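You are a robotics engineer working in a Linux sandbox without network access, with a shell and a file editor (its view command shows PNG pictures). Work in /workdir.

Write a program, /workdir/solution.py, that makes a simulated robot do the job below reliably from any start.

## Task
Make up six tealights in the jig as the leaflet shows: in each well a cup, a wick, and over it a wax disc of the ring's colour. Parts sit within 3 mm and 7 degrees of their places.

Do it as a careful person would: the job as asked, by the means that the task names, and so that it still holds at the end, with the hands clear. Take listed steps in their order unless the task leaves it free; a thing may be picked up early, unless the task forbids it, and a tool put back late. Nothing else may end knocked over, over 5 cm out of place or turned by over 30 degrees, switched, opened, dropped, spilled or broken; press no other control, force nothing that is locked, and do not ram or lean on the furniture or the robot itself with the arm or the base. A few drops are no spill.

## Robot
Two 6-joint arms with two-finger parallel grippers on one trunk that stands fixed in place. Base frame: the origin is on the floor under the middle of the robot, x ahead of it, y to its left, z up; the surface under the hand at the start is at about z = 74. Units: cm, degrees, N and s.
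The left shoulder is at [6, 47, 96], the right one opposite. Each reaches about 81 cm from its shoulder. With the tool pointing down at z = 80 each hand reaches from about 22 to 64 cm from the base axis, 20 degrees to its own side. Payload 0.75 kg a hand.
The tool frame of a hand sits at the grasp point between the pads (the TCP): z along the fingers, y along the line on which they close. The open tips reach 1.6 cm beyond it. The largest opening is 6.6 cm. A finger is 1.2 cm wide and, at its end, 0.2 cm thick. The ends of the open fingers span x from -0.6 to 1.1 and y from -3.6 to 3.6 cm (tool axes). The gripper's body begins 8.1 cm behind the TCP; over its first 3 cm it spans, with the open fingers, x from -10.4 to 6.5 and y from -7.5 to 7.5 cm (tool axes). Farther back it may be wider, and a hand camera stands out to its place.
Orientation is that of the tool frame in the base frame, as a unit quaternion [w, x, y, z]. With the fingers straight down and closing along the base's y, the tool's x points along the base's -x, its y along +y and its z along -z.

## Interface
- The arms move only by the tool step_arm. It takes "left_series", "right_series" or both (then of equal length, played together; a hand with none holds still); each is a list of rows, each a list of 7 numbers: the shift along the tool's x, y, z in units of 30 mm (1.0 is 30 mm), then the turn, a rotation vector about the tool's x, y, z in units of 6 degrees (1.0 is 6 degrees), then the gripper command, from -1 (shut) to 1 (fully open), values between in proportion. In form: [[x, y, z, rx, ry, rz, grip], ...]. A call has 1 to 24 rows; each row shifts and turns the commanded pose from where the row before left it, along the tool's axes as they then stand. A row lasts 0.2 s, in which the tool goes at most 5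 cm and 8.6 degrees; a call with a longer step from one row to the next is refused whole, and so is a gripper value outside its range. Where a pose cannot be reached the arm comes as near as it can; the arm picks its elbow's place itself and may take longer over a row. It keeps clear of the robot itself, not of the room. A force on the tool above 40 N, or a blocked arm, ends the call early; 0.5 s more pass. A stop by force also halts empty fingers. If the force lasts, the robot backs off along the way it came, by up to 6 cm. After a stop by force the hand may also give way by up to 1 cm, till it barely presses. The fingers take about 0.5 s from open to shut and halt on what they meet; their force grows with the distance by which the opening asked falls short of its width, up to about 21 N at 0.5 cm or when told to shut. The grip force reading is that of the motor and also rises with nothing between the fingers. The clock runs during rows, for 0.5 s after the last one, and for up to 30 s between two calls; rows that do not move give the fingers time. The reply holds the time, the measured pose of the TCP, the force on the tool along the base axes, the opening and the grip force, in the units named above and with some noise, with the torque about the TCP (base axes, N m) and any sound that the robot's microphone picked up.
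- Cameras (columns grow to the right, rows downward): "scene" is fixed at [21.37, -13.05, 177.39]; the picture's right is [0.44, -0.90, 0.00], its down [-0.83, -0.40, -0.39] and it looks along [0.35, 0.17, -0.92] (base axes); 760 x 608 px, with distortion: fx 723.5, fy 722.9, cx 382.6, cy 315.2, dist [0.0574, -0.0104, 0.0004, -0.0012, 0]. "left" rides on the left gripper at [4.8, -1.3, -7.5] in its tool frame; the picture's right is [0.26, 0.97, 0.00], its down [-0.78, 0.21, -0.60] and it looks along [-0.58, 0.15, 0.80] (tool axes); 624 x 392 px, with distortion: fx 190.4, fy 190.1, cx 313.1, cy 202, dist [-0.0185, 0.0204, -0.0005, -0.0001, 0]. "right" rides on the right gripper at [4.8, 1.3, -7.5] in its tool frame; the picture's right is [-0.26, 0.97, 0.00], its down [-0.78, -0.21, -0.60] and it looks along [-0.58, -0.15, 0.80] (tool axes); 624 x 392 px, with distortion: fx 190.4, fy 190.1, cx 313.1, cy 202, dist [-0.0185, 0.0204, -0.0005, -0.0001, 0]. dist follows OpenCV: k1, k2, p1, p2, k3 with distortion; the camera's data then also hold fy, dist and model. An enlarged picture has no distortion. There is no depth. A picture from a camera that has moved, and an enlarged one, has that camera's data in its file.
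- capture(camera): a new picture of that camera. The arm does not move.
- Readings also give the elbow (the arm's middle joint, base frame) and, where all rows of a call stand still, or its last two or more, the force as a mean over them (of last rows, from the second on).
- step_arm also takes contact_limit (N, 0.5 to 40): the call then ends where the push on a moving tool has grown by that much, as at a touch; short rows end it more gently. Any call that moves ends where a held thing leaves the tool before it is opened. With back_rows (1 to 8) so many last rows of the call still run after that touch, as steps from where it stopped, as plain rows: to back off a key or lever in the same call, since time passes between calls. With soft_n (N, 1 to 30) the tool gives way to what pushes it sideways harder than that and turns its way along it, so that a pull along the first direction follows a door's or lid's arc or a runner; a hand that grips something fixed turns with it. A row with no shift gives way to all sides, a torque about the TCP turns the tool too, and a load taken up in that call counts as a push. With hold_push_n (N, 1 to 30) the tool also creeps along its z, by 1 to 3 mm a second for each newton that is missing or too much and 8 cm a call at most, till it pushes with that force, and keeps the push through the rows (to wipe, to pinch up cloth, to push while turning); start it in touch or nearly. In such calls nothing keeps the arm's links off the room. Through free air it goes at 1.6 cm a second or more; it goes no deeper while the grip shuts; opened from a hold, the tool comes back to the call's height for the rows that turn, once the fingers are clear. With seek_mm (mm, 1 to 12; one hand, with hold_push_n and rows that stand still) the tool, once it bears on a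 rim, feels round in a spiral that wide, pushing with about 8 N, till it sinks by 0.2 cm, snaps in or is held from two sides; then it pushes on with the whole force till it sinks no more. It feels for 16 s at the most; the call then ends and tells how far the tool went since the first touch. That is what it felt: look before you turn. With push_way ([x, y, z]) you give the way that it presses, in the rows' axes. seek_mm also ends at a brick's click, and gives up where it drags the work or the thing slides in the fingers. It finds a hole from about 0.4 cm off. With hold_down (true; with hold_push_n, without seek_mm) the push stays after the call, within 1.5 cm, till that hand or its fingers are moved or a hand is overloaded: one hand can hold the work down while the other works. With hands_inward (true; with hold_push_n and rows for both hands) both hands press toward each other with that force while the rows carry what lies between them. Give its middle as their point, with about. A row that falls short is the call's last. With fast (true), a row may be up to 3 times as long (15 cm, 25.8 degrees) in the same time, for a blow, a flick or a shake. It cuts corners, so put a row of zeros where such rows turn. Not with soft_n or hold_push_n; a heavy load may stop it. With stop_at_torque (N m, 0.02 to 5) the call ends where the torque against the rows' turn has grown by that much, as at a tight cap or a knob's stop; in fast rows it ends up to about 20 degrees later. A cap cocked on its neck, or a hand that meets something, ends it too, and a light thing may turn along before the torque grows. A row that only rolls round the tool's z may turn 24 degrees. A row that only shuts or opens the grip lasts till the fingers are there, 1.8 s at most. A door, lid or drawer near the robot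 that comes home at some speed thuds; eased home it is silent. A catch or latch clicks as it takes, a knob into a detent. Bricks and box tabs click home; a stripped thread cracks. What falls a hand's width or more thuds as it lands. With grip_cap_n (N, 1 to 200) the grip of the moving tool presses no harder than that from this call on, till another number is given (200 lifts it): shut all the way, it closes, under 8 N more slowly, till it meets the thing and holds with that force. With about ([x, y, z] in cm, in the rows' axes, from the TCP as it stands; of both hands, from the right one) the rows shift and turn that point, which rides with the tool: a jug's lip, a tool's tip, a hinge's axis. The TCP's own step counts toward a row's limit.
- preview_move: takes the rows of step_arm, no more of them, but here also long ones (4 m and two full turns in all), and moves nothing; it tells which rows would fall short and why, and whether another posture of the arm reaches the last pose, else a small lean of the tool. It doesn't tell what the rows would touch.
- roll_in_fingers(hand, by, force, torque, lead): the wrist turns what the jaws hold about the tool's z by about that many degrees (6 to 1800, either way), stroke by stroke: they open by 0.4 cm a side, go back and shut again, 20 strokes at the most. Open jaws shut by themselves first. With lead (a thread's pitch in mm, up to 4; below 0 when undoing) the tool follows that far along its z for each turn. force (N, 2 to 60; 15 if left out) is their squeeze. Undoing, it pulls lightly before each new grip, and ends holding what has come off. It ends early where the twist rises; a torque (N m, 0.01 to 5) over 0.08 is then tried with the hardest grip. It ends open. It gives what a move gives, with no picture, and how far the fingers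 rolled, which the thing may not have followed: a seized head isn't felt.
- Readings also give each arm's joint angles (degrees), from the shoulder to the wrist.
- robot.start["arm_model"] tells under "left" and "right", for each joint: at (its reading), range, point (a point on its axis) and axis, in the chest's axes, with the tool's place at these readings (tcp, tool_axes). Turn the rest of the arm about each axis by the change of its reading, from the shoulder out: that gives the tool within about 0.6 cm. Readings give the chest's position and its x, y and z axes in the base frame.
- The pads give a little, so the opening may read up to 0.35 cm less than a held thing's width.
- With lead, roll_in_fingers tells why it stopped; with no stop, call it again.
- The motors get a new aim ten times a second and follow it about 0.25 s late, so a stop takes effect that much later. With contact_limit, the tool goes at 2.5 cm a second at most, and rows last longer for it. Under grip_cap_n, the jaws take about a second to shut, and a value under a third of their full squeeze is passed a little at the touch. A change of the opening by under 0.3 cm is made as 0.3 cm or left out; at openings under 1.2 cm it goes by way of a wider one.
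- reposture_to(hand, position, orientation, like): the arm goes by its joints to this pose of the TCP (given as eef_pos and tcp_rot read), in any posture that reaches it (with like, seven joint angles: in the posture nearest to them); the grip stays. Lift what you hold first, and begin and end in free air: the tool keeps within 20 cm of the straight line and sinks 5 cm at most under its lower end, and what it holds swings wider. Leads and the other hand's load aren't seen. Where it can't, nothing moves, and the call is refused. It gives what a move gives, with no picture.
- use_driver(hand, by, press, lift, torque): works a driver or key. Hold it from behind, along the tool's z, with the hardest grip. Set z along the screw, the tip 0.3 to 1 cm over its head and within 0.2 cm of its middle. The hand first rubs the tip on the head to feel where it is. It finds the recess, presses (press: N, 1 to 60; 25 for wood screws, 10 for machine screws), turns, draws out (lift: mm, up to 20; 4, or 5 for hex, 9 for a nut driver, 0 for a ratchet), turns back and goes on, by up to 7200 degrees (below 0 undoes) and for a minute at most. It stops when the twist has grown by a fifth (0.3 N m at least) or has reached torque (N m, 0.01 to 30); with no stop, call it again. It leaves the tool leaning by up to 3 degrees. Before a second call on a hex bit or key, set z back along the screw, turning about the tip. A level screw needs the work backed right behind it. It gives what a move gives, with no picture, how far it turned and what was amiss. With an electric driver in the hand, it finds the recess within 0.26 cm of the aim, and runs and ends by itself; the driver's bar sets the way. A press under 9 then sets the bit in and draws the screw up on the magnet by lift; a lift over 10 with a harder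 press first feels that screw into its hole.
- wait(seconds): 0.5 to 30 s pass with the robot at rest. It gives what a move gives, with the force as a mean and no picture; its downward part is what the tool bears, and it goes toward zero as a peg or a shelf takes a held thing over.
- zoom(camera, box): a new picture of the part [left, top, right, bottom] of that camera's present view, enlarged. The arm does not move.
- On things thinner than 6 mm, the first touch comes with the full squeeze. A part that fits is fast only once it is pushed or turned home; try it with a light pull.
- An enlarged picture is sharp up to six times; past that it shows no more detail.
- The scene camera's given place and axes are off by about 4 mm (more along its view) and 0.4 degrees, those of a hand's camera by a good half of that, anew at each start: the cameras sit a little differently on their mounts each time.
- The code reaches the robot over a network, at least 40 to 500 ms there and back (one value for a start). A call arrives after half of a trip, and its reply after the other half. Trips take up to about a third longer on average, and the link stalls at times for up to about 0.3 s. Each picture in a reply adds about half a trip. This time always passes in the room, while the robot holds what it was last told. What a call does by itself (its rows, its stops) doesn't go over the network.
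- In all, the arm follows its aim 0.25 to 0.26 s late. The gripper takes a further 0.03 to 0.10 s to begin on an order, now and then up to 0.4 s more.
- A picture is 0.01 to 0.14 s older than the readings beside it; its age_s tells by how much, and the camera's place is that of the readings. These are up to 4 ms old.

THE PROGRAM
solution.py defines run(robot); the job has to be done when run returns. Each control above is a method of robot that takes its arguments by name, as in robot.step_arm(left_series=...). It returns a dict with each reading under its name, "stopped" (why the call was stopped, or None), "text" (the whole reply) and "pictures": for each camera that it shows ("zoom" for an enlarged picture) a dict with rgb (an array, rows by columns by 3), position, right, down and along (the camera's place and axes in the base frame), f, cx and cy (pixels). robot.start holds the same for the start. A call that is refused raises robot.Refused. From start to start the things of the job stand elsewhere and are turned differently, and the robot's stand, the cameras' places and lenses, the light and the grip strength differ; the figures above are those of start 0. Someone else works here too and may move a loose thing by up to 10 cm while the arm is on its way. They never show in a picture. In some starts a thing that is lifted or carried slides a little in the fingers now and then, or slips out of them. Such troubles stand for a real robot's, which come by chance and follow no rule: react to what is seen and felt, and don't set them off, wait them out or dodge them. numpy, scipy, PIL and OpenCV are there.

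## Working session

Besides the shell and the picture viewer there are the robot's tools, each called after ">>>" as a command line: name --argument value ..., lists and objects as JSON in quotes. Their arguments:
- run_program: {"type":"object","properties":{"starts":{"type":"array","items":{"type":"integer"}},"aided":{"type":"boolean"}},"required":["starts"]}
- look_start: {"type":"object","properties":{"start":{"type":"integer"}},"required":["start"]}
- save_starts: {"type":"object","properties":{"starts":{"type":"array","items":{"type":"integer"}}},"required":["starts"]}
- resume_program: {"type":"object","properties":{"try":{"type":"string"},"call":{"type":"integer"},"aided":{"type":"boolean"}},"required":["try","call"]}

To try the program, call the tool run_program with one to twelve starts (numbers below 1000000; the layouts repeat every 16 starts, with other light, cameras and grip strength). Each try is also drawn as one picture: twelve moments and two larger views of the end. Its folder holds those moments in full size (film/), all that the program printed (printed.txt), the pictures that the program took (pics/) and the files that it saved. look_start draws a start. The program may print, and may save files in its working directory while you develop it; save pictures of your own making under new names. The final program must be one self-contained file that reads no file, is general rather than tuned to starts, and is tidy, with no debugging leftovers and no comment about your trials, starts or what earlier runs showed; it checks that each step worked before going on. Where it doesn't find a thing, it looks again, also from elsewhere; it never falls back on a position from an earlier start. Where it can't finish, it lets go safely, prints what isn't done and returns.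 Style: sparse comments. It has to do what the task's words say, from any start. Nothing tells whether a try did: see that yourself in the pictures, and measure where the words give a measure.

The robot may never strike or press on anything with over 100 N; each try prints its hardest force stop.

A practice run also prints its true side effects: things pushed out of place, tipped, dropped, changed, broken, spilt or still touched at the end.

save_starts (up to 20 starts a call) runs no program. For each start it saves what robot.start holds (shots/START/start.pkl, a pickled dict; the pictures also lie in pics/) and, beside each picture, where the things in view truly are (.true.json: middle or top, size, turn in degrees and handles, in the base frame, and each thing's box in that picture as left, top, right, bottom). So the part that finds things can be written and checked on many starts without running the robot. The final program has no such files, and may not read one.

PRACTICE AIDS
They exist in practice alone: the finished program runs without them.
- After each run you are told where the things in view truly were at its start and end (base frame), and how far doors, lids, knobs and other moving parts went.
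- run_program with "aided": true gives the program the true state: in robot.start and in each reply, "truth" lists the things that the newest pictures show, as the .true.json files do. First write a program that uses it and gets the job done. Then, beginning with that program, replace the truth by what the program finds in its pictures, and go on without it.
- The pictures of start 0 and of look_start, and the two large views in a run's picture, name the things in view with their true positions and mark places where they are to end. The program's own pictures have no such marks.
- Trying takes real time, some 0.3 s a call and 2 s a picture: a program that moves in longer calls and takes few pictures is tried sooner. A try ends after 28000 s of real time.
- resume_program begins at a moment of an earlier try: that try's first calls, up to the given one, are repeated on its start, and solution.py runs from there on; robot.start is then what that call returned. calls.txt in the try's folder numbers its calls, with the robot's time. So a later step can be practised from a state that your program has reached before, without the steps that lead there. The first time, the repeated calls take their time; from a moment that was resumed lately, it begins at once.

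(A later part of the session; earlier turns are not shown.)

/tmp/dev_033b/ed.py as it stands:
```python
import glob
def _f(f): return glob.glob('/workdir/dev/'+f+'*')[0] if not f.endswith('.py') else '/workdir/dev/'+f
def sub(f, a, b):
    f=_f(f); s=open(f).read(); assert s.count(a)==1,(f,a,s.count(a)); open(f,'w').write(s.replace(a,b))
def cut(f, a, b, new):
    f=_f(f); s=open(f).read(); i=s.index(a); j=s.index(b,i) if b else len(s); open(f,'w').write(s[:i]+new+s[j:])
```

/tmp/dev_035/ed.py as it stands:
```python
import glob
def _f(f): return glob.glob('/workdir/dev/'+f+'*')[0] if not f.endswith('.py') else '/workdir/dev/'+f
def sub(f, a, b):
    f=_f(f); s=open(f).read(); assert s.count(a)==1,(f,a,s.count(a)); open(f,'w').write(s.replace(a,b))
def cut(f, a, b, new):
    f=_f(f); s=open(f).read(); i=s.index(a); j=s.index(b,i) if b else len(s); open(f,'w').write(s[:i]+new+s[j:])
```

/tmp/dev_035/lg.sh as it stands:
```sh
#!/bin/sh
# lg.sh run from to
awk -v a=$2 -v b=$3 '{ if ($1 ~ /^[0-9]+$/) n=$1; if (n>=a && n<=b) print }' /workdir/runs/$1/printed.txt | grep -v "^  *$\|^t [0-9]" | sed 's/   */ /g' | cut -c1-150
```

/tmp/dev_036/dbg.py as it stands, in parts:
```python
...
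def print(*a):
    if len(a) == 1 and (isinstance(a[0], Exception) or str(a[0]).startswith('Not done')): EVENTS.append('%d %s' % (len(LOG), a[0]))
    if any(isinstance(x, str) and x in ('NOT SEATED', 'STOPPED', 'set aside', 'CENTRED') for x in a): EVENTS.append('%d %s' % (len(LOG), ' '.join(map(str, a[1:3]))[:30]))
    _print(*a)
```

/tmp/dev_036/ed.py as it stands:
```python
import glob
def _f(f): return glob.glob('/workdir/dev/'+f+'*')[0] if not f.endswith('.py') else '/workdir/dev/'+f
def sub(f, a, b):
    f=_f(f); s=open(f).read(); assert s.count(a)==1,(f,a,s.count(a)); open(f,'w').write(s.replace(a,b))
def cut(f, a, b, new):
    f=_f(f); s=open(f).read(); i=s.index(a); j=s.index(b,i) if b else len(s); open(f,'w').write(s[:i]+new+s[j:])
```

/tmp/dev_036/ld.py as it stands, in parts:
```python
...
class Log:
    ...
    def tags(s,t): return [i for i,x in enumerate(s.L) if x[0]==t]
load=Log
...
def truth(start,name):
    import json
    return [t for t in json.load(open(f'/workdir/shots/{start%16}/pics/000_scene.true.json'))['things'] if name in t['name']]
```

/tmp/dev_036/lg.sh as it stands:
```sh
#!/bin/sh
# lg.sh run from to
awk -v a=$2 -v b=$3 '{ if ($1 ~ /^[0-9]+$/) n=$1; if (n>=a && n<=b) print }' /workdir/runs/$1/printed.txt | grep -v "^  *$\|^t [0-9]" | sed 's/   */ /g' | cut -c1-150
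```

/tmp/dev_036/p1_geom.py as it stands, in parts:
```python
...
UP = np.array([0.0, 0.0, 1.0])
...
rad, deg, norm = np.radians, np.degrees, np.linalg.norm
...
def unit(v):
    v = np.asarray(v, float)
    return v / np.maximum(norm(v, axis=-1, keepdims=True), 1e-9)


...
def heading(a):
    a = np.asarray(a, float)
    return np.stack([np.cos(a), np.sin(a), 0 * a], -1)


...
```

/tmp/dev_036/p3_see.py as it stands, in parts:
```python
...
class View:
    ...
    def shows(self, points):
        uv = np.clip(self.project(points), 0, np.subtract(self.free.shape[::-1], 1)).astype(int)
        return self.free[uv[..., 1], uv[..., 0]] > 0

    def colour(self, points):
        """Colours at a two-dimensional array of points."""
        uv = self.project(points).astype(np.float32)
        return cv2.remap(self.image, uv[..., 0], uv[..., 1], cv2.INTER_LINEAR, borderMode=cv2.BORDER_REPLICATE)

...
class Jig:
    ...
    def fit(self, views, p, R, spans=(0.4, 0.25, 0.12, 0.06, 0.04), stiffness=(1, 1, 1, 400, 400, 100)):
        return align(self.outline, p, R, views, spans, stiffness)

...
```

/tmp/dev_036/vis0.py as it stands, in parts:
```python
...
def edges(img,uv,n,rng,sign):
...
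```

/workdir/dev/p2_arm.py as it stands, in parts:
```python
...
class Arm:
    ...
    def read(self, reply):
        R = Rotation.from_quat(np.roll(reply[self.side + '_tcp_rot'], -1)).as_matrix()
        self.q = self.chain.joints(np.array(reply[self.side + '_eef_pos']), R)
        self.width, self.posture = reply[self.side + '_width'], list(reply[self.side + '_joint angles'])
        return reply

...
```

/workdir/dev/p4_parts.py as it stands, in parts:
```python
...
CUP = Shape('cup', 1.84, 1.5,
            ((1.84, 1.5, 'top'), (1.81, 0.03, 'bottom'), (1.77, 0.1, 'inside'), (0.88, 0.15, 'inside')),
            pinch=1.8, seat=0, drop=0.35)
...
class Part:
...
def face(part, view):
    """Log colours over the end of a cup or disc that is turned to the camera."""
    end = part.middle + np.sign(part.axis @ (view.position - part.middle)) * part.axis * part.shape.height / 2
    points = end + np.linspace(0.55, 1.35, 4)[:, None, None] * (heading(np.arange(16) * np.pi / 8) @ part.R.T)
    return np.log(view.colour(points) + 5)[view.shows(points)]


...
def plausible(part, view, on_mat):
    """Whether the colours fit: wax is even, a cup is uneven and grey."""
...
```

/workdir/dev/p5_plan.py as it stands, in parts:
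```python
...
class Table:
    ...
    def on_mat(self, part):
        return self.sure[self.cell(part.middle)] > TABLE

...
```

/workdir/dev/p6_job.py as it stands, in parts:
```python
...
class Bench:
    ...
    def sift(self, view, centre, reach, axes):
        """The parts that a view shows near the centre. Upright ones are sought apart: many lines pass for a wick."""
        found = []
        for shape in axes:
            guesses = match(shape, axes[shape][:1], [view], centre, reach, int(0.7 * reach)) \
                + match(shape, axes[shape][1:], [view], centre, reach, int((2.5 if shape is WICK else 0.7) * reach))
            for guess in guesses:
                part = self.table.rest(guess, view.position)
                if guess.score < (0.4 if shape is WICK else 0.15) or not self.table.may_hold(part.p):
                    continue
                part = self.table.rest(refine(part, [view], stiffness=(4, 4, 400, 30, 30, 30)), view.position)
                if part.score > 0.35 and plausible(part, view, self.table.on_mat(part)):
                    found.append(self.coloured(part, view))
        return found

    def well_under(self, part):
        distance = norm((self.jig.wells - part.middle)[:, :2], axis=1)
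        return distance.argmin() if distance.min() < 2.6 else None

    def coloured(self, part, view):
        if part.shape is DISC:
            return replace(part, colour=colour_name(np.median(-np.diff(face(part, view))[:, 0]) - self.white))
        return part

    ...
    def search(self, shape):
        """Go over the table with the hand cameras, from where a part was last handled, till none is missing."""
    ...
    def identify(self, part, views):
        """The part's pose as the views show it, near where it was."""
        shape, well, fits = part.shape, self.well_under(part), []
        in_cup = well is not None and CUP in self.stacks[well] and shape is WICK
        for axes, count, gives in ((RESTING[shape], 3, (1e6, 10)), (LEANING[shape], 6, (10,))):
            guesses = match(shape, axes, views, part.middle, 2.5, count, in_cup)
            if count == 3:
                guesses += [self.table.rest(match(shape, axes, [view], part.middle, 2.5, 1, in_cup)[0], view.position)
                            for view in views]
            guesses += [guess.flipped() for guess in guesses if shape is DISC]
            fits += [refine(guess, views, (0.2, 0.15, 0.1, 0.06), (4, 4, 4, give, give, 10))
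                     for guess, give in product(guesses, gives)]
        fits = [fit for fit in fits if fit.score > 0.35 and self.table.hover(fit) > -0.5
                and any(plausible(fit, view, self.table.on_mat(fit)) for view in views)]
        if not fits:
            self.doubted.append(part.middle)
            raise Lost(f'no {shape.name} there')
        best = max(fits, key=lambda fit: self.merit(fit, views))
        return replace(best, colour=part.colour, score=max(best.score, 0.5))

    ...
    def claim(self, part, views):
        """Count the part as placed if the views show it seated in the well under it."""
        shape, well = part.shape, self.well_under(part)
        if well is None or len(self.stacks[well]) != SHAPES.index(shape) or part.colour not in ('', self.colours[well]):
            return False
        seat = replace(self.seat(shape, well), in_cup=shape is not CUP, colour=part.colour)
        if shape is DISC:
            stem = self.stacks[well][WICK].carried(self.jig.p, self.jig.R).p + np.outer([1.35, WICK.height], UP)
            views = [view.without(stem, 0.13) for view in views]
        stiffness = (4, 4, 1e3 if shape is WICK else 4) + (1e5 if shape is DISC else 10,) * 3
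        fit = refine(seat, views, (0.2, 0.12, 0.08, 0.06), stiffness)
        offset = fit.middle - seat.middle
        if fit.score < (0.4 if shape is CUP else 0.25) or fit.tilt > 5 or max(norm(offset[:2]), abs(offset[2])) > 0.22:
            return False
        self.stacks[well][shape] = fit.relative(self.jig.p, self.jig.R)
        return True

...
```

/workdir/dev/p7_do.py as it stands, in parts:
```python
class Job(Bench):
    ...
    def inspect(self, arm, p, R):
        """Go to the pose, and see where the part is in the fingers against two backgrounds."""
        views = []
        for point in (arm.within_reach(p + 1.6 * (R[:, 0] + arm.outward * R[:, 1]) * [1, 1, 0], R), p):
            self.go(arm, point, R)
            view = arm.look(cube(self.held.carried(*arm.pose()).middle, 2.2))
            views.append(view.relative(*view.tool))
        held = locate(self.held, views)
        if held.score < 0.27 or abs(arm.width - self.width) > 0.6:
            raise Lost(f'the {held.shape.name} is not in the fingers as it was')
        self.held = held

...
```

View /tmp/a.png

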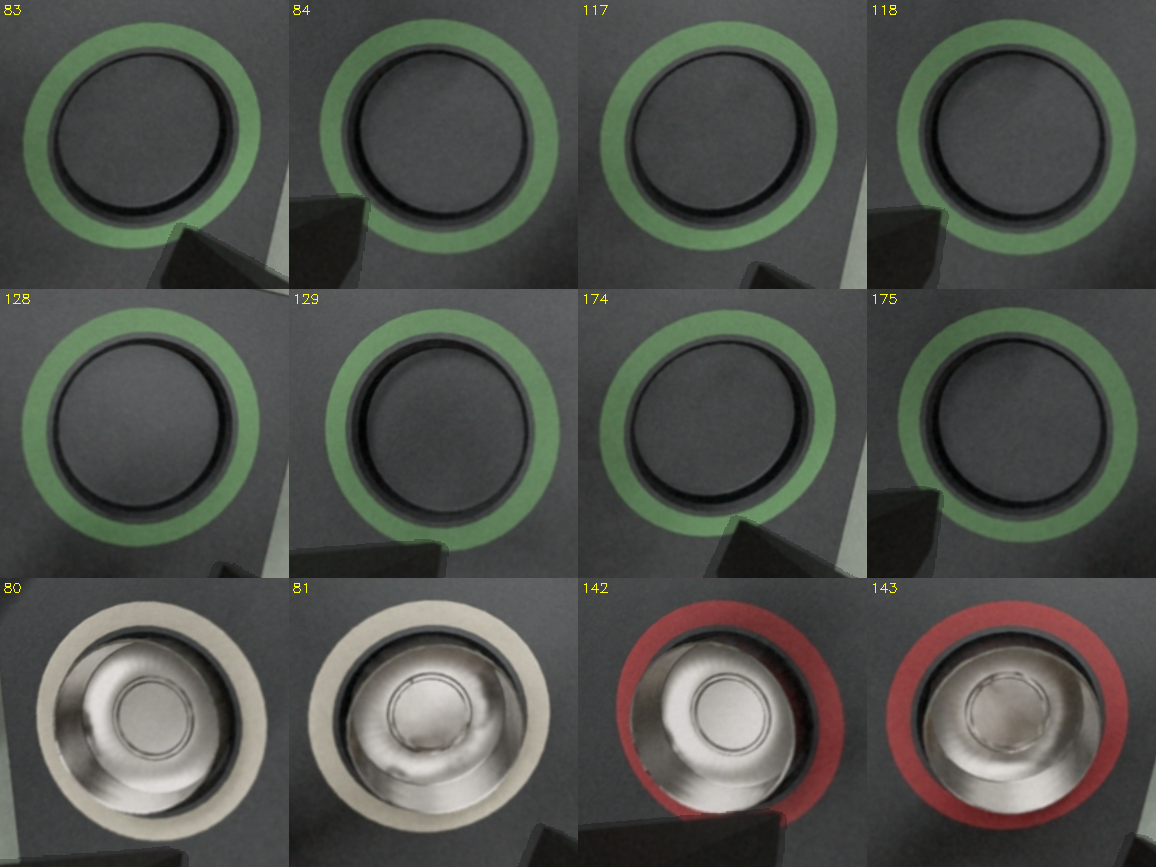

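```bash
cd /workdir && ls runs | tail -30 && cat > /tmp/u2.py <<'E'
exec(open('/workdir/dev/ld.py').read())
import os
def feat(part,v,jp,jR):
    col=face(part,v)
    if len(col)<16: return None
    wells=jp+Jig.WELLS@jR.T
    w=wells[norm((wells-part.middle)[:,:2],axis=1).argmin()]
    ring=w+3.0*heading(np.arange(32)*np.pi/16)
    ring=ring[v.shows(ring)]
    if len(ring)<4: return None
    top=np.median(np.log(v.colour(ring)+5)[:,1])
    return np.percentile(col[:,1],70)-top, np.percentile(col[:,1],88)-np.percentile(col[:,1],12)
full=[];empty=[];sc=[]
for r in sorted(os.listdir('runs')):
    if not os.path.exists(f'runs/{r}/log.pkl') or int(r[:3])<30: continue
    L=load(r)
    a=[];e=[]
    for i in L.tags('claim'):
        if L.L[i][1]['part'][1]!='cup': continue
        d=L[i]; part=d['part']
        if L.L[i-1][0]!='look': continue
        for j in (i-2,i-1):
            v=L[j]['v']; col=face(part,v)
            c=part.p.copy(); c[2]=Jig.TOP
            ring=c+3.0*heading(np.arange(32)*np.pi/16); ring=ring[v.shows(ring)]
            if len(col)<16 or len(ring)<4: print('few',r,j,len(col),len(ring)); continue
            top=np.median(np.log(v.colour(ring)+5)[:,1])
            a.append((np.percentile(col[:,1],70)-top, np.percentile(col[:,1],88)-np.percentile(col[:,1],12),part.score,d['ok']))
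    a=np.array(a)
    if len(a):
        ok=a[a[:,3]>0]; no=a[a[:,3]==0]
        print(r,'ok: min ratio %.2f min spread %.2f min score %.2f'%tuple(ok[:,:3].min(0)) if len(ok) else '', 'no:',no[:,:3].round(2).tolist())
E
python3 /tmp/u2.py
```

```text
031_start3
032_start4
033_start0
033_start11
033_start3
033_start4
033_start6
033_start9
034_start0
035_start19
035_start20
035_start25
035_start27
036_start19
036_start20
036_start25
036_start27
037_start17
037_start18
037_start22
037_start23
037_start24
037_start37
038_start37
039_start16
039_start26
039_start28
039_start29
039_start30
039_start31Traceback (most recent call last):
  File "/tmp/u2.py", line 27, in <module>
    top=np.median(np.log(v.colour(ring)+5)[:,1])
                  ~~~~~~~~~~~~~~~~~~~~~~~~^^^^^
IndexError: index 1 is out of bounds for axis 1 with size 1
```

```bash
cd /workdir && sed -i 's/int(r\[:3\])<30/int(r[:3])<35/' /tmp/u2.py && python3 /tmp/u2.py
```

```text
Traceback (most recent call last):
  File "/tmp/u2.py", line 27, in <module>
    top=np.median(np.log(v.colour(ring)+5)[:,1])
                  ~~~~~~~~~~~~~~~~~~~~~~~~^^^^^
IndexError: index 1 is out of bounds for axis 1 with size 1
```

```bash
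cd /workdir && cat dev/p3_see.py
```

```text
# ---------------------------------------------------------------- pictures

def camera_axes(picture):
    return Rotation.from_matrix(np.array([picture['right'], picture['down'], picture['along']]).T).as_matrix()


def frame(lens, position, axes, points):
    """The box in a camera's plain picture that holds the points."""
    size = np.array(lens['rgb'].shape[1::-1], float)
    if points is None:
        return [0.0, 0.0, *size.tolist()]
    X = (np.reshape(points, (-1, 3)) - position) @ axes
    uv = X[:, :2] / np.maximum(X[:, 2:], 1) * lens['f'] + [lens['cx'], lens['cy']]
    low, high = np.clip(uv.min(0), 0, size), np.clip(uv.max(0), 0, size)
    half = size / 2 * np.clip(((high - low) / size).max(), 1 / 6, 1)
    middle = np.clip((low + high) / 2, half, size - half)
    return np.r_[middle - half, middle + half].tolist()


def cube(centre, half):
    return centre + half * (np.indices((2, 2, 2)).reshape(3, -1).T * 2 - 1)


@dataclass
class View:
    """An undistorted picture and the camera's place in the base frame."""
    image: np.ndarray
    position: np.ndarray
    axes: np.ndarray
    f: float
    centre: np.ndarray
    free: np.ndarray
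    tool: tuple = None

    @classmethod
    def of(cls, picture, position, axes):
        image = cv2.GaussianBlur(picture['rgb'].astype(np.float32), (0, 0), 0.8)
        free = np.pad(np.ones(np.subtract(image.shape[:2], 6), np.uint8), 3)
        return cls(image, position, axes, picture['f'], np.array([picture['cx'], picture['cy']]), free)

    def without(self, corners, margin):
        """The view but for what lies behind a convex body."""
        hull = cv2.convexHull(np.clip(self.project(corners), -2e4, 2e4).round().astype(np.int32))
        border = int(2 * margin * self.f / norm(corners.mean(0) - self.position)) + 3
        free = cv2.fillConvexPoly(self.free.copy(), hull, 0)
        return replace(self, free=cv2.polylines(free, [hull], True, 0, border))

    def relative(self, p, R):
        return replace(self, position=R.T @ (self.position - p), axes=R.T @ self.axes)

    def project(self, points):
        X = (points - self.position) @ self.axes
        return X[..., :2] / np.maximum(X[..., 2:], 0.1) * self.f + self.centre

    def shows(self, points):
        uv = np.clip(self.project(points), 0, np.subtract(self.free.shape[::-1], 1)).astype(int)
        return self.free[uv[..., 1], uv[..., 0]] > 0

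    def colour(self, points):
        """Colours at a two-dimensional array of points."""
        uv = self.project(points).astype(np.float32)
        return cv2.remap(self.image, uv[..., 0], uv[..., 1], cv2.INTER_LINEAR, borderMode=cv2.BORDER_REPLICATE)

    def patch(self, centre, half, scale):
        """The view as a camera in the same place would see it, looking at the centre with so many pixels a cm."""
        ray, size = centre - self.position, int(half * scale)
        axes, f = swing(self.axes[:, 2], ray) @ self.axes, scale * norm(ray)
        pixels = np.indices((2 * size + 1,) * 2)[::-1].transpose(1, 2, 0) - size
        points = centre + pixels @ axes.T[:2] / scale
        sharp = self.image
        if self.f > 1.5 * f:
            sharp = cv2.GaussianBlur(sharp, (0, 0), 0.4 * self.f / f)
        uv = self.project(points).astype(np.float32)
        image = cv2.remap(sharp, uv[..., 0], uv[..., 1], cv2.INTER_LINEAR, borderMode=cv2.BORDER_REPLICATE)
        return View(image, self.position, axes, f, np.array([size, size]), self.shows(points).astype(np.uint8))

    def grain(self):
        """The direction of the edges as a field of doubled angles, nearly regardless of their contrast."""
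        root = np.sqrt(self.image + 10)
        gx, gy = (cv2.Sobel(root, cv2.CV_32F, *order, scale=1 / 8) for order in ((1, 0), (0, 1)))
        field = np.dstack([dot(gx, gx) - dot(gy, gy), 2 * dot(gx, gy)])
        return field / (norm(field, axis=-1, keepdims=True) + 0.02) * self.free[..., None]

    def expected_grain(self, points, tangents):
        along = self.project(points + 0.01 * tangents) - self.project(points)
        return -heading(2 * np.arctan2(along[:, 1], along[:, 0]))[:, :2]

    def ridges(self, width):
        """How much each pixel is paler or yellower than what lies to both sides of it, from 0 to 1."""
        red, _, blue = np.log(self.image + 5).transpose(2, 0, 1)
        brush = cv2.getStructuringElement(cv2.MORPH_ELLIPSE, (width, width))
        return np.clip(cv2.morphologyEx(3 * red - 2 * blue, cv2.MORPH_TOPHAT, brush) / 0.35, 0, 1) * self.free

    def edges(self, points, normals, span, polarity=None):
        """Offset along each normal to the best edge within the span, and that edge's contrast."""
        step = max(np.median(norm(points - self.position, axis=-1)) / self.f / 2, span / 16)
        count = int(span / step) + 1
        t = np.arange(-count - 2, count + 3) * step
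        profile = self.colour(points[:, None] + t[:, None] * normals[:, None])
        if polarity is None:
            contrast = norm(profile[:, 4:] - profile[:, :-4], axis=-1)
        else:
            value = profile[..., :2].max(-1)
            contrast = np.maximum((value[:, 4:] - value[:, :-4]) * polarity[:, None], 0)
        t = t[2:-2]
        peak = np.zeros_like(contrast)
        peak[:, 1:-1] = (contrast[:, 1:-1] >= contrast[:, 2:]) & (contrast[:, 1:-1] > contrast[:, :-2])
        merit = peak * contrast / (contrast + 25) * (1 - 0.4 * (t / t[-1]) ** 2)
        best, rows = np.clip(merit.argmax(1), 1, len(t) - 2), np.arange(len(points))
        a, b, c = contrast[rows, best - 1], contrast[rows, best], contrast[rows, best + 1]
        offset = t[best] + step * np.clip(0.5 * (a - c) / np.minimum(a - 2 * b + c, -1e-6), -0.5, 0.5)
        return offset, b * peak[rows, best] * self.shows(points)


def align(outline, p, R, views, spans, stiffness):
    """Move a thing's pose till its outline lies on the edges in the views. Also gives the share that matched."""
    p0, R0, stiffness = p, R, np.diag(stiffness)
    for span in spans:
        slopes, offsets, weights = [], [], []
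        for view in views:
            points, tangents, polarity = outline(p, R, view)
            if len(points):
                normals = unit(np.cross(points - view.position, tangents))
                offset, contrast = view.edges(points, normals, span, polarity)
                slopes.append(np.hstack([normals, np.cross(points - p, normals)]))
                offsets.append(offset)
                weights.append(np.clip((contrast - 5) / 15, 0, 1))
        if not slopes:
            return p, R, 0.0
        J, offset, weight = np.vstack(slopes), np.concatenate(offsets), np.concatenate(weights)
        drift, x = np.r_[p - p0, rotvec(R @ R0.T)], np.zeros(6)
        for scale in span * np.array([0.6, 0.3, 0.2, 0.15]):
            w = weight / (1 + ((offset - J @ x) / scale) ** 2) / span ** 2
            x = np.linalg.solve((J.T * w) @ J + stiffness, (J.T * w) @ offset - stiffness @ drift)
        p, R = p + x[:3], turn(x[3:]) @ R
    return p, R, float(np.mean(weight * np.exp(-((offset - J @ x) / (0.4 * span)) ** 2)))


class Scene:
    """The fixed camera."""

    def __init__(self, robot):
        self.robot, self.lens = robot, robot.start['pictures']['scene']
        self.position, self.axes = np.array(self.lens['position'], float), camera_axes(self.lens)

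    def look(self, points):
        reply = self.robot.zoom(camera='scene', box=frame(self.lens, self.position, self.axes, points))
        return View.of(reply['pictures']['zoom'], self.position, self.axes)

    def level(self, p, R, height):
        """Correct the camera's place so that a flat thing seen at this pose lies level at that height."""
        spin = swing(R[:, 2], UP)
        ray = spin @ (p - self.position)
        self.position, self.axes = self.position + ray * ((height - self.position[2]) / ray[2] - 1), spin @ self.axes
        return self.position + ray, spin @ R


# ---------------------------------------------------------------- the jig

class Jig:
    HALF = np.array([10.2, 6.9])
    TOP = TABLE + 2.2
    WELLS = np.array([[x, y, 0] for x in (-6.6, 0, 6.6) for y in (-3.3, 3.3)])
    RING, DEPTH = (2.2, 2.7), 0.65
    GYRATION, STEP = 6.5, 0.75

    def __init__(self):
        self.p, self.R = None, None

    @property
    def yaw(self):
        return np.arctan2(self.R[1, 0], self.R[0, 0])

    @property
    def wells(self):
        return self.p + self.WELLS @ self.R.T

    def bounds(self, margin=0.0):
        return self.p + cube(0, np.r_[self.HALF - 0.8 + margin, 0]) @ self.R.T

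    def outline(self, p, R, view):
        angle = np.linspace(0, 2 * np.pi, 48, endpoint=False)
        out, along = heading(angle) @ R.T, heading(angle + np.pi / 2) @ R.T
        points = (p + self.WELLS @ R.T)[:, None, None] + np.reshape(self.RING, (2, 1, 1)) * out
        tangents = np.broadcast_to(along, points.shape).reshape(-1, 3)
        polarity = np.broadcast_to([[1], [-1]], points.shape[:-1]).ravel()
        seen = view.shows(points).ravel()
        return points.reshape(-1, 3)[seen], tangents[seen], polarity[seen]

    def search(self, view, centre, reach, yaws):
        """The level pose near the centre at which six bright rings show best."""
        pitch, count = 0.15, int((reach + 11) / 0.15)
        grid = np.indices((2 * count + 1,) * 2).transpose(1, 2, 0) - count
        points = np.dstack([centre[:2] + grid * pitch, np.full(grid.shape[:2], self.TOP)])
        value = np.log(view.colour(points)[..., :2].max(-1) + 20)
        offsets = np.indices((47, 47)).transpose(1, 2, 0) - 23
        radius, sector = norm(offsets, axis=-1) * pitch, np.arctan2(offsets[..., 1], offsets[..., 0]) // (np.pi / 4) % 8
        rings = 0
        for k in range(8):
            band, outside = (abs(radius - 2.45) < 0.17) & (sector == k), (abs(radius - 3.05) < 0.17) & (sector == k)
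            rings += np.clip(cv2.filter2D(value, -1, band / band.sum() - outside / outside.sum()), -0.2, 0.4) / 3.2
        rings *= view.shows(points)
        inner = int(reach / pitch)
        scores = []
        for yaw in yaws:
            corners = np.round((self.WELLS @ about(2, yaw).T)[:, :2] / pitch).astype(int) + count - inner
            scores.append(np.mean([rings[i:i + 2 * inner + 1, j:j + 2 * inner + 1] for i, j in corners], 0))
        k, i, j = np.unravel_index(np.argmax(scores), np.shape(scores))
        return points[i + count - inner, j + count - inner], about(2, yaws[k]), scores[k][i, j]

    def fit(self, views, p, R, spans=(0.4, 0.25, 0.12, 0.06, 0.04), stiffness=(1, 1, 1, 400, 400, 100)):
        return align(self.outline, p, R, views, spans, stiffness)

    def place(self, p, R):
        self.p, self.R = p, about(2, np.arctan2(R[1, 0], R[0, 0]))
```

```bash
cd /workdir && cat > /tmp/u2.py <<'E'
exec(open('/workdir/dev/ld.py').read())
import os
def feat(part,v,c):
    col=face(part,v)
    ring=c+3.0*heading(np.arange(32)*np.pi/16); ring=ring[v.shows(ring)]
    if len(col)<16 or len(ring)<4: return None
    top=np.median(np.log(v.colour(ring[None])[0]+5)[:,1])
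    return np.percentile(col[:,1],70)-top, np.percentile(col[:,1],88)-np.percentile(col[:,1],12), np.percentile(col[:,1],70)-np.log(np.percentile(v.image[::8,::8,1],90)+5)
for r in sorted(os.listdir('runs')):
    if not os.path.exists(f'runs/{r}/log.pkl') or int(r[:3])<33: continue
    L=load(r)
    a=[];e=[]
    cl=[i for i in L.tags('claim') if L.L[i][1]['part'][1]=='cup' and L.L[i-1][0]=='look']
    for i in cl:
        d=L[i]; part=d['part']
        for j in (i-2,i-1):
            if L.L[j][0]!='look': continue
            f=feat(part,L[j]['v'],np.r_[part.p[:2],Jig.TOP])
            if f: a.append((*f,part.score,d['ok']))
    # empty wells: calibration views just before the first pick
    sv=L.tags('survey')
    idn=L.tags('ident')
    if not len(a) or not idn or not sv: continue
    J=Jig(); J.p,J.R=np.array([33,0,Jig.TOP]),L[sv[0]]['jig'][1]
    for j in [j for j in L.tags('look') if j<idn[0]-3][-8:]:
        v=L[j]['v']
        p,R,_=J.search(v,J.p,4,J.yaw+rad(np.arange(-24,25,2))); p,R,q=J.fit([v],p,R,spans=(0.8,.6,.4,.25,.12,.06))
        if q<0.3: continue
        for w in p+Jig.WELLS@R.T:
            f=feat(Part(CUP,w-0.65*UP,np.eye(3)),v,w)
            if f: e.append(f)
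    a=np.array(a); e=np.array(e)
    ok=a[a[:,4]>0]; no=a[a[:,4]==0]
    print(r,'ok min',ok[:,:4].min(0) if len(ok) else '', 'empty max',e.max(0) if len(e) else '',len(e), 'no:',no[:,[0,3]].round(2).tolist())
E
python3 /tmp/u2.py
```

```text
033_start0 ok min [ 0.71  0.59 -0.34  0.65] empty max [ 0.88  2.23 -0.1 ] 46 no: []
033_start11 ok min [ 0.69  0.59 -0.38  0.66] empty max [ 0.8   2.34 -0.21] 48 no: []
033_start3 ok min [ 0.87  0.66 -0.21  0.67] empty max [ 0.77  2.33 -0.32] 46 no: []
033_start4 ok min [ 0.48  0.6  -0.52  0.68] empty max [ 0.86  2.01 -0.19] 47 no: []
033_start6 ok min [ 0.62  0.47 -0.4   0.7 ] empty max [ 0.74  2.2  -0.27] 48 no: []
033_start9 ok min [ 0.68  0.46 -0.39  0.62] empty max [ 0.84  2.18 -0.28] 48 no: []
035_start19 ok min [ 0.86  0.49 -0.25  0.68] empty max [ 0.93  2.23 -0.17] 46 no: []
035_start20 ok min [ 0.65  0.43 -0.44  0.68] empty max [ 0.94  2.27 -0.15] 46 no: []
035_start25 ok min [ 0.65  0.51 -0.44  0.62] empty max [ 0.64  2.17 -0.35] 48 no: []
035_start27 ok min [ 0.63  0.43 -0.45  0.59] empty max [ 0.95  2.47 -0.14] 48 no: []
036_start19 ok min [ 0.83  0.47 -0.15  0.68] empty max [ 0.99  2.31 -0.12] 47 no: []
036_start20 ok min [ 0.5   0.49 -0.57  0.69] empty max [ 0.34  1.92 -0.44] 34 no: []
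036_start25 ok min [ 0.65  0.53 -0.44  0.62] empty max [ 0.53  2.13 -0.42] 48 no: []
036_start27 ok min [ 0.84  0.41 -0.31  0.68] empty max [ 0.78  2.52 -0.26] 36 no: []
037_start17 ok min [ 0.91  0.51 -0.17  0.68] empty max [ 0.75  2.22 -0.19] 48 no: []
037_start18 ok min [ 0.89  0.52 -0.25  0.7 ] empty max [ 0.89  2.26 -0.09] 48 no: []
037_start22 ok min [ 0.83  0.58 -0.32  0.67] empty max [ 0.79  2.24 -0.26] 48 no: []
037_start23 ok min [ 0.54  0.22 -0.56  0.6 ] empty max [ 0.86  2.33 -0.18] 48 no: []
037_start24 ok min [ 0.71  0.66 -0.48  0.69] empty max [ 0.62  2.4  -0.47] 47 no: []
037_start37 ok min [ 0.38  0.3  -0.38  0.61] empty max [ 0.87  1.94 -0.1 ] 43 no: []
039_start16 ok min [ 0.76  0.54 -0.4   0.66] empty max [ 0.2   0.77 -0.64] 13 no: [[-0.05, 0.56], [0.1, 0.56], [-0.05, 0.55], [0.1, 0.55], [0.15, 0.51], [-0.23, 0.51], [-0.03, 0.51], [0.12, 0.51]]
039_start26 ok min [ 0.82  0.57 -0.24  0.69] empty max [ 0.89  2.04 -0.17] 47 no: []
039_start28 ok min [ 0.92  0.55 -0.07  0.67] empty max [ 0.92  2.15 -0.04] 47 no: [[1.2, 0.32], [1.51, 0.32], [1.39, 0.39], [1.09, 0.39]]
039_start29 ok min [ 0.87  0.39 -0.12  0.69] empty max [ 0.85  2.   -0.13] 47 no: []
039_start30 ok min [ 0.88  0.46 -0.11  0.69] empty max [ 0.48  2.06 -0.47] 34 no: []
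039_start31 ok min [ 0.92  0.43 -0.26  0.7 ] empty max [ 0.88  2.11 -0.11] 47 no: []
```

```bash
cd /workdir && python3 - <<'E'
s=open('/tmp/u2.py').read()
a=s.index('def feat'); b=s.index('for r in sorted')
s=s[:a]+'''def feat(part,v,c):
    out=heading(np.arange(32)*np.pi/16)
    ring=c+3.0*out; ring=ring[v.shows(ring)]
    fl=part.p+0.15*part.axis+np.array([.3,.6,.9,1.2])[:,None,None]*(out@part.R.T); fl=fl[v.shows(fl)]
    if len(fl)<32 or len(ring)<4: return None
    top=np.median(np.log(v.colour(ring[None])[0]+5)[:,1])
    col=np.log(v.colour(fl[None])[0]+5)[:,1]
    pts=part.p+0.15*part.axis+0.88*(out@part.R.T); tang=np.cross(part.axis,out@part.R.T)
    off,con=v.edges(pts,unit(np.cross(pts-v.position,tang)),0.1)
    return np.percentile(col,70)-top, np.percentile(col,88)-np.percentile(col,12), np.percentile(con,70)
'''+s[b:]
open('/tmp/u3.py','w').write(s.replace("no[:,[0,3]]","no[:,[0,2,3]]"))
E
python3 /tmp/u3.py
```

```text
033_start0 ok min [ 0.66  0.27 37.38  0.65] empty max [0.2  0.24 4.56] 47 no: []
033_start11 ok min [ 0.53  0.29 54.8   0.66] empty max [0.15 0.35 5.52] 48 no: []
033_start3 ok min [ 0.67  0.11 44.67  0.67] empty max [0.11 0.23 3.83] 45 no: []
033_start4 ok min [ 0.33  0.2  45.64  0.68] empty max [0.1  0.24 4.74] 48 no: []
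033_start6 ok min [ 0.61  0.13 27.22  0.7 ] empty max [0.17 0.34 4.62] 48 no: []
033_start9 ok min [ 0.54  0.28 32.37  0.62] empty max [0.14 0.45 4.09] 48 no: []
035_start19 ok min [ 0.69  0.33 46.73  0.68] empty max [0.14 0.23 4.72] 46 no: []
035_start20 ok min [ 0.35  0.3  47.21  0.68] empty max [0.13 0.25 3.45] 47 no: []
035_start25 ok min [ 0.64  0.13 26.5   0.62] empty max [0.11 0.38 4.67] 48 no: []
035_start27 ok min [ 0.55  0.14 20.62  0.59] empty max [0.18 0.3  4.63] 48 no: []
036_start19 ok min [ 0.72  0.25 64.69  0.68] empty max [0.14 0.29 4.59] 48 no: []
036_start20 ok min [ 0.26  0.3  44.32  0.69] empty max [0.11 0.28 3.6 ] 34 no: []
036_start25 ok min [ 0.61  0.1  31.22  0.62] empty max [0.1  0.24 3.67] 48 no: []
036_start27 ok min [ 0.55  0.09 54.19  0.68] empty max [0.17 0.22 4.23] 36 no: []
037_start17 ok min [ 0.64  0.16 75.62  0.68] empty max [0.14 0.41 4.11] 48 no: []
037_start18 ok min [ 0.72  0.18 47.56  0.7 ] empty max [0.14 0.37 5.4 ] 48 no: []
037_start22 ok min [ 0.6   0.21 40.63  0.67] empty max [0.13 0.3  5.9 ] 48 no: []
037_start23 ok min [ 0.53  0.13 26.97  0.6 ] empty max [0.18 0.29 4.83] 47 no: []
037_start24 ok min [ 0.57  0.3  50.72  0.69] empty max [0.19 0.27 4.71] 48 no: []
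037_start37 ok min [-0.19  0.26 10.81  0.61] empty max [0.12 0.48 4.  ] 45 no: []
039_start16 ok min [ 0.65  0.33 54.29  0.66] empty max [0.22 0.19 6.24] 13 no: [[-0.04, 6.03, 0.56], [0.12, 5.05, 0.56], [-0.04, 5.77, 0.55], [0.12, 4.97, 0.55], [0.14, 5.48, 0.51], [-0.24, 5.33, 0.51], [-0.03, 6.12, 0.51], [0.13, 4.79, 0.51]]
039_start26 ok min [ 0.62  0.21 43.74  0.69] empty max [0.13 0.31 5.64] 48 no: []
039_start28 ok min [ 0.59  0.19 60.28  0.67] empty max [0.11 0.34 5.81] 48 no: [[0.88, 6.14, 0.32], [1.49, 75.1, 0.32], [1.35, 28.17, 0.39], [0.96, 51.55, 0.39]]
039_start29 ok min [ 0.71  0.2  75.15  0.69] empty max [0.2  0.26 3.83] 47 no: []
039_start30 ok min [ 0.62  0.06 50.33  0.69] empty max [0.14 0.21 5.46] 35 no: []
039_start31 ok min [ 0.63  0.23 44.67  0.7 ] empty max [0.1  0.25 5.84] 48 no: []
```

```bash
cd /workdir && python3 - <<'E'
import glob,re,numpy as np
rows={}
for f in sorted(glob.glob('runs/03[3-9]*/printed.txt')):
    shape=None
    for l in open(f):
        m=re.search(r'ident <[rgc]?(cup|wick|disc)',l)
        if m: shape=m.group(1)
        m=re.search(r'^\s*(\d+).* held .* d \[(.*?)\] (\S+) deg s(\S+) w (\S+)',l)
        if m: rows.setdefault(shape,[]).append((float(m.group(4)),float(m.group(5)),np.linalg.norm([float(x) for x in m.group(2).split()]),f[5:16],m.group(1)))
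for k,v in rows.items():
    v.sort(); print(k,len(v)); 
    for x in v[:12]: print('   ',x[0],x[1],round(x[2],2),x[3],x[4])
    w=sorted(x[1] for x in v); print('  widths',w[:25])
E
sed -n '/^def locate/,/^def /p' dev/p5_plan.py; sed -n '/^def centred/,/^def /p' dev/p5_plan.py
```

```text
cup 328
    0.07 0.0 0.43 039_start29 59
    0.22 0.0 0.71 039_start16 180
    0.24 0.0 0.88 039_start16 89
    0.3 0.0 0.88 039_start16 123
    0.33 0.0 0.42 039_start16 126
    0.42 0.22 0.29 036_start27 147
    0.47 0.2 0.07 033_start9/ 137
    0.5 0.18 0.1 033_start3/ 141
    0.51 0.12 0.02 039_start30 159
    0.52 0.2 0.07 039_start30 140
    0.53 0.14 0.29 033_start0/ 94
    0.53 0.17 0.21 033_start9/ 122
  widths [0.0, 0.0, 0.0, 0.0, 0.0, 0.02, 0.02, 0.04, 0.04, 0.05, 0.05, 0.07, 0.07, 0.07, 0.07, 0.08, 0.08, 0.08, 0.08, 0.09, 0.09, 0.09, 0.1, 0.1, 0.1]
wick 353
    -0.04 0.0 0.05 033_start9/ 647
    -0.03 0.0 0.0 033_start6/ 360
    -0.03 0.0 0.01 033_start4/ 290
    0.04 0.0 0.0 033_start6/ 391
    0.06 0.0 0.0 033_start4/ 414
    0.06 0.0 0.53 033_start9/ 678
    0.08 0.0 0.77 033_start6/ 495
    0.09 0.0 0.18 033_start3/ 174
    0.1 0.11 0.0 036_start27 160
    0.11 0.0 0.75 033_start4/ 352
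    0.11 0.0 0.96 033_start9/ 203
    0.13 0.0 0.73 033_start4/ 321
  widths [0.0, 0.0, 0.0, 0.0, 0.0, 0.0, 0.0, 0.0, 0.0, 0.0, 0.0, 0.0, 0.0, 0.0, 0.0, 0.0, 0.0, 0.0, 0.03, 0.03, 0.03, 0.03, 0.05, 0.05, 0.05]
disc 205
    -0.08 0.0 0.0 033_start0/ 298
    0.2 0.0 0.95 037_start22 254
    0.44 3.36 0.04 037_start37 379
    0.45 3.36 0.01 037_start37 374
    0.55 3.28 0.02 039_start16 335
    0.55 3.6 0.03 037_start37 448
    0.55 3.65 0.08 037_start37 453
    0.58 3.36 0.03 039_start31 252
    0.58 3.38 0.01 037_start24 322
    0.6 3.31 0.05 036_start27 490
    0.61 3.29 0.2 033_start0/ 267
    0.62 3.34 0.18 039_start31 298
  widths [0.0, 0.0, 3.26, 3.26, 3.27, 3.27, 3.27, 3.27, 3.28, 3.28, 3.28, 3.28, 3.28, 3.28, 3.28, 3.28, 3.28, 3.28, 3.28, 3.28, 3.28, 3.28, 3.28, 3.28, 3.28]
def locate(held, views):
    """Where a part is between the fingers, from views in the tool frame. It can only have slid or swung there."""
    axes = about(1, rad(np.arange(-24, 25, 6))) @ held.axis
    across = unit(np.cross(held.p - views[0].position, [0, 1, 0]))
    guesses = [replace(held, p=held.p + slide * across) for slide in (0, -0.2, 0.2, -0.4, 0.4)]
    guesses += [centred(guess) for view in views for guess in match(held.shape, axes, [view], held.middle, 0.8, 3)]
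    fits = [refine(guess, views, (0.14, 0.14, 0.1, 0.07, 0.06), (100, 400, 100, 3000, 300, 3000)) for guess in guesses]
    best = max(fits, key=lambda fit: fit.score - 0.08 * norm(fit.middle - held.middle)
               - 0.004 * angle_between(fit.axis, held.axis))
    return replace(best, colour=held.colour)


def xy(z):
def centred(held):
    """The pose that a part takes between the closed fingers."""
    if held.shape is WICK and abs(held.axis[1]) > 0.7:
        return replace(held, p=held.p * [1, 0, 1], R=upright(unit(held.axis * [0, 1, 0])))
    middle, R = held.middle, upright(unit(held.axis * [1, 0, 1]))
    middle[1] = np.sign(middle[1]) * held.shape.pinch
    return replace(held, p=middle - R[:, 2] * held.shape.height / 2, R=R)


def locate(held, views):
```

```bash
cd /workdir && cp -r dev /tmp/dev_039 && python3 - <<'E'
exec(open('dev/ed.py').read())
sub('p6_job',"""                if part.score > 0.35 and plausible(part, view, self.table.on_mat(part)):
                    found.append(self.coloured(part, view))
        return found
""","""                if part.score > 0.35 and self.credible(part, view):
                    found.append(self.coloured(part, view))
        return found

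    def credible(self, part, view):
        return plausible(part, view, self.table.on_mat(part)) and not self.bare_well(part, view)

    def bare_well(self, part, view):
        \"\"\"Whether what has the outline of a cup is an empty well, with a floor no brighter than the jig's top.\"\"\"
        well, out = self.well_under(part), heading(np.arange(32) * np.pi / 16)
        if part.shape is not CUP or well is None:
            return False
        floor = view.colour(self.jig.wells[well] - Jig.DEPTH * UP + np.reshape([0.4, 0.8, 1.2], (3, 1, 1)) * out)
        top = view.colour(self.jig.wells[well] + 3 * out[None])
        return np.percentile(floor[..., 1], 90) + 5 < 1.5 * (np.median(top[..., 1]) + 5)
""")
sub('p6_job',"""                and any(plausible(fit, view, self.table.on_mat(fit)) for view in views)]""",
"""                and any(self.credible(fit, view) for view in views)]""")
sub('p6_job',"""        if fit.score < (0.4 if shape is CUP else 0.25) or fit.tilt > 5 or max(norm(offset[:2]), abs(offset[2])) > 0.22:
            return False
""","""        if fit.score < (0.45 if shape is CUP else 0.25) or all(self.bare_well(fit, view) for view in views):
            return False
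        if fit.tilt > 5 or max(norm(offset[:2]), abs(offset[2])) > 0.22:
            return False
""")
sub('p7_do',"if held.score < 0.27 or abs","if held.score < (0.38 if held.shape is CUP else 0.27) or abs")
E
cat > /tmp/u4.py <<'E'
exec(open('/workdir/dev/ld.py').read())
import os
def ratio(v,c):
    out=heading(np.arange(32)*np.pi/16)
    floor = v.colour(c - Jig.DEPTH * UP + np.reshape([0.4, 0.8, 1.2], (3, 1, 1)) * out)
    top = v.colour(c + 3 * out[None])
    return (np.percentile(floor[..., 1], 90) + 5)/(np.median(top[..., 1]) + 5)
for r in sorted(os.listdir('runs')):
    if not os.path.exists(f'runs/{r}/log.pkl') or int(r[:3])<33: continue
    L=load(r)
    a=[];e=[];s=[]
    cl=[i for i in L.tags('claim') if L.L[i][1]['part'][1]=='cup' and L.L[i-1][0]=='look']
    for i in cl:
        d=L[i]; part=d['part']
        a.append((*sorted(ratio(L[j]['v'],np.r_[part.p[:2],Jig.TOP]) for j in (i-2,i-1)),d['ok']))
    sv=L.tags('survey'); idn=L.tags('ident')
    if not len(a) or not idn or not sv: continue
    J=Jig(); J.p,J.R=np.array([33,0,Jig.TOP]),L[sv[0]]['jig'][1]
    for j in [j for j in L.tags('look') if j<idn[0]-3][-8:]:
        v=L[j]['v']
        p,R,_=J.search(v,J.p,4,J.yaw+rad(np.arange(-24,25,2))); p,R,q=J.fit([v],p,R,spans=(0.8,.6,.4,.25,.12,.06))
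        if q<0.3: continue
        e+=[ratio(v,w) for w in p+Jig.WELLS@R.T if v.shows(w+3*heading(np.arange(32)*np.pi/16)).mean()>.6]
    v=L[1]['v']; p,R=L[sv[0]]['jig']
    a=np.array(a); e=np.array(e)
    ok=a[a[:,2]>0]; no=a[a[:,2]==0]
    print(r,'ok min',ok[:,:2].min(0), 'empty top3',np.sort(e)[-3:], 'no:',no[:,:2].round(2).tolist())
E
python3 /tmp/u4.py
```

```text
033_start0 ok min [2.08 2.48] empty top3 [1.15 1.16 1.24] no: []
033_start11 ok min [1.85 2.72] empty top3 [1.16 1.19 1.44] no: []
033_start3 ok min [2.4  2.88] empty top3 [1.14 1.15 1.16] no: []
033_start4 ok min [1.73 2.08] empty top3 [1.1  1.12 1.12] no: []
033_start6 ok min [1.95 2.43] empty top3 [1.24 1.26 1.31] no: []
033_start9 ok min [1.99 2.02] empty top3 [1.19 1.23 1.42] no: []
035_start19 ok min [2.33 3.28] empty top3 [1.11 1.13 1.13] no: []
035_start20 ok min [1.54 2.34] empty top3 [1.12 1.13 1.17] no: []
035_start25 ok min [1.85 2.04] empty top3 [1.12 1.13 1.14] no: []
035_start27 ok min [1.62 1.96] empty top3 [1.23 1.28 1.28] no: []
036_start19 ok min [2.29 3.37] empty top3 [1.13 1.15 1.2 ] no: []
036_start20 ok min [1.43 2.33] empty top3 [1.1  1.1  1.15] no: []
036_start25 ok min [1.84 2.06] empty top3 [1.11 1.14 1.14] no: []
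036_start27 ok min [1.77 2.58] empty top3 [1.12 1.21 1.26] no: []
037_start17 ok min [2.24 3.04] empty top3 [1.19 1.2  1.22] no: []
037_start18 ok min [2.33 2.73] empty top3 [1.24 1.28 1.47] no: []
037_start22 ok min [2.17 3.02] empty top3 [1.16 1.16 1.17] no: []
037_start23 ok min [1.81 2.  ] empty top3 [1.17 1.21 1.22] no: []
037_start24 ok min [2.01 2.98] empty top3 [1.14 1.14 1.25] no: []
037_start37 ok min [1.02 1.85] empty top3 [1.12 1.12 1.16] no: []
039_start16 ok min [2.21 2.58] empty top3 [1.13 1.14 1.26] no: [[1.0, 1.1699999570846558], [0.9800000190734863, 1.149999976158142], [0.9100000262260437, 1.2100000381469727], [0.9900000095367432, 1.1799999475479126]]
039_start26 ok min [2.14 2.86] empty top3 [1.17 1.18 1.18] no: []
039_start28 ok min [2.24 3.26] empty top3 [1.11 1.14 1.15] no: [[2.450000047683716, 4.559999942779541], [3.0, 3.9800000190734863]]
039_start29 ok min [2.32 2.86] empty top3 [1.13 1.15 1.3 ] no: []
039_start30 ok min [2.24 3.57] empty top3 [1.12 1.14 1.17] no: []
039_start31 ok min [2.18 3.2 ] empty top3 [1.14 1.14 1.18] no: []
```

```bash
cd /workdir && sh dev/lg.sh 039_start16 20 78 | grep -v " cal " | cut -c1-200; sh dev/lg.sh 039_start16 216 240; cat > /tmp/u5.py <<'E'
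exec(open('/workdir/dev/ld.py').read())
L=load('039_start16')
print([(i,L.L[i][0],L.L[i][1].get('tool',[0])[0]) for i in range(55,76)])
print(truth(16,'cup'))
E
python3 /tmp/u5.py
```

```text
 21 12 survey [51.53 10.18 76.2 ] -31.26 [5, 6, 6] [6, 6, 6]
 27 88 stroke [42.23 10.31 76.2 ] [-0.97 -0.24] 6.00 True from [51.53 10.18 76.2 ] -31.26
 30 115 stroke [39.98 6.33 76.2 ] [-0.83 -0.56] 6.00 True from [43.46 10.2 76.2 ] -33.46
 31 132 stroke [44.56 11.13 76.2 ] [-0.6 -0.8] 5.25 False from [38.79 6.82 76.2 ] -36.76
 32 148 stroke [41.92 6.97 76.24] [-0.86 -0.52] 3.00 False from [35.86 3.09 76.24] -40.95
 72 380 ident <cup [50.01 42.67 74.81] t0@-145 s0.70> hover -0.09
 73 380 grasp left tilt 0 beta 0 [ 0.08 -1.8 2.3 ] q [ -2. 45. -88. -2. 45. 3.] room [0.58]
 73 389 settle [ 0.1 -0. 0.6] (0.1, 0.06, 6) [-7.0, 0.1, -0.6]
 75 397 held [ 0.32 -1.77 2.52] beta 1 d [0.26 0.03 0.16] 1.6 deg s0.68 w 0.08
 78 405 held [ 0.31 -1.74 2.5 ] beta 2 d [-0.02 0.03 -0.02] 2.3 deg s0.63 w 0.08
 217 866 SEATED 4 <cup [36.35 -5.37 75.59] t1@100 s0.74> off [-0.01 0.08 0.07]
 220 874 ident <cup [67.61 28.04 74.63] t28@-0 s0.69> hover -0.23
 221 874 grasp left tilt 18 beta 45 [ 1.39 -1.8 1.95] q [-14. 17. -34. -5. 53. -3.] room [1.04]
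 221 887 settle [-0.9 0.4 -0.4] (0.1, 0.06, 6) [-10.6, 3.0, -1.1]
 223 894 held [ 0.98 -1.73 2.03] beta 33 d [-0.29 0.07 0.07] 11.6 deg s0.58 w 0.20
 226 904 held [ 0.99 -1.72 2. ] beta 32 d [ 0.01 0.01 -0.03] 0.4 deg s0.65 w 0.20
 228 904 jig d [ 0.07 -0.04 0.05] 0.03 deg q0.70
 228 908 settle [-0.1 0.4 -0.3] (0.06, 0.15, 10) [-6.3, 6.5, 3.5]
 228 910 settle [ 0.1 -0.5 -0.3] (0.12, 0.1, 3) [-6.8, 6.1, 3.9]
 230 918 SEATED 1 <cup [31.21 8.37 75.7 ] t1@98 s0.75> off [0.07 0.08 0.13]
 233 928 ident <wick [51.67 28.26 74.8 ] t0@-119 s0.77> hover -0.10
 234 928 grasp left tilt 0 beta 0 [0.1 0. 3.6] q [-22. 39. -73. -2. 54. -2.] room [1.88]
 234 937 settle [ 0.2 -0.3 -0.3] (0.1, 0.06, 6) [-3.5, 1.1, 3.4]
 236 944 held [0.01 0.05 3.52] beta 0 d [-0.11 0.05 -0.06] 0.6 deg s0.67 w 0.16
 239 951 held [0.02 0.05 3.52] beta 0 d [ 0. 0.01 -0. ] 0.1 deg s0.57 w 0.16
[(55, 'look', array([29.69,  1.9 , 85.33])), (56, 'look', array([37.22, -3.32, 84.2 ])), (57, 'look', array([62.93, 29.06, 87.11])), (58, 'look', array([51.43, 12.19, 86.54])), (59, 'look', array([43.03, 10.77, 86.36])), (60, 'look', array([51.98, 21.18, 86.5 ])), (61, 'look', array([50.3 ,  3.69, 86.55])), (62, 'look', array([43.95, 19.99, 86.5 ])), (63, 'look', array([58.68, 13.77, 86.6 ])), (64, 'look', array([41.61,  2.64, 86.55])), (65, 'look', array([38.79,  2.25, 87.31])), (66, 'look', array([59.55, 21.9 , 86.31])), (67, 'look', array([57.87,  5.2 , 86.75])), (68, 'look', array([35.22,  4.92, 87.22])), (69, 'look', array([34.03,  9.89, 86.42])), (70, 'look', array([51.29, 46.51, 83.46])), (71, 'look', array([50.58, 39.43, 81.67])), (72, 'ident', 0), (73, 'look', array([48.74, 46.15, 81.11])), (74, 'look', array([50.19, 44.47, 81.16])), (75, 'held', 0)]
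[{'name': 'tealight cup', 'centre': [49.9, 42.9, 75.6], 'size': [3.7, 3.7, 1.5], 'yaw': -16.0, 'tilt': 0, 'foot_top_z': [74.9, 76.4], 'box': [127, 268, 145, 284]}, {'name': 'tealight cup', 'centre': [68.1, 40.0, 75.4], 'size': [3.7, 3.7, 1.5], 'yaw': 56.0, 'tilt': 25, 'foot_top_z': [73.7, 77.2], 'box': [204, 185, 228, 206]}, {'name': 'tealight cup', 'centre': [47.3, 27.0, 75.6], 'size': [3.7, 3.7, 1.5], 'yaw': 90.0, 'tilt': 0, 'foot_top_z': [74.9, 76.4], 'box': [206, 320, 232, 347]}, {'name': 'tealight cup', 'centre': [56.3, 46.0, 75.3], 'size': [3.7, 3.7, 1.5], 'yaw': -52.0, 'tilt': 20, 'foot_top_z': [73.7, 76.9], 'box': [133, 226, 157, 247]}, {'name': 'tealight cup', 'centre': [67.9, 28.3, 75.5], 'size': [3.7, 3.7, 1.5], 'yaw': 71.0, 'tilt': 28, 'foot_top_z': [73.7, 77.3], 'box': [266, 213, 290, 234]}]
```

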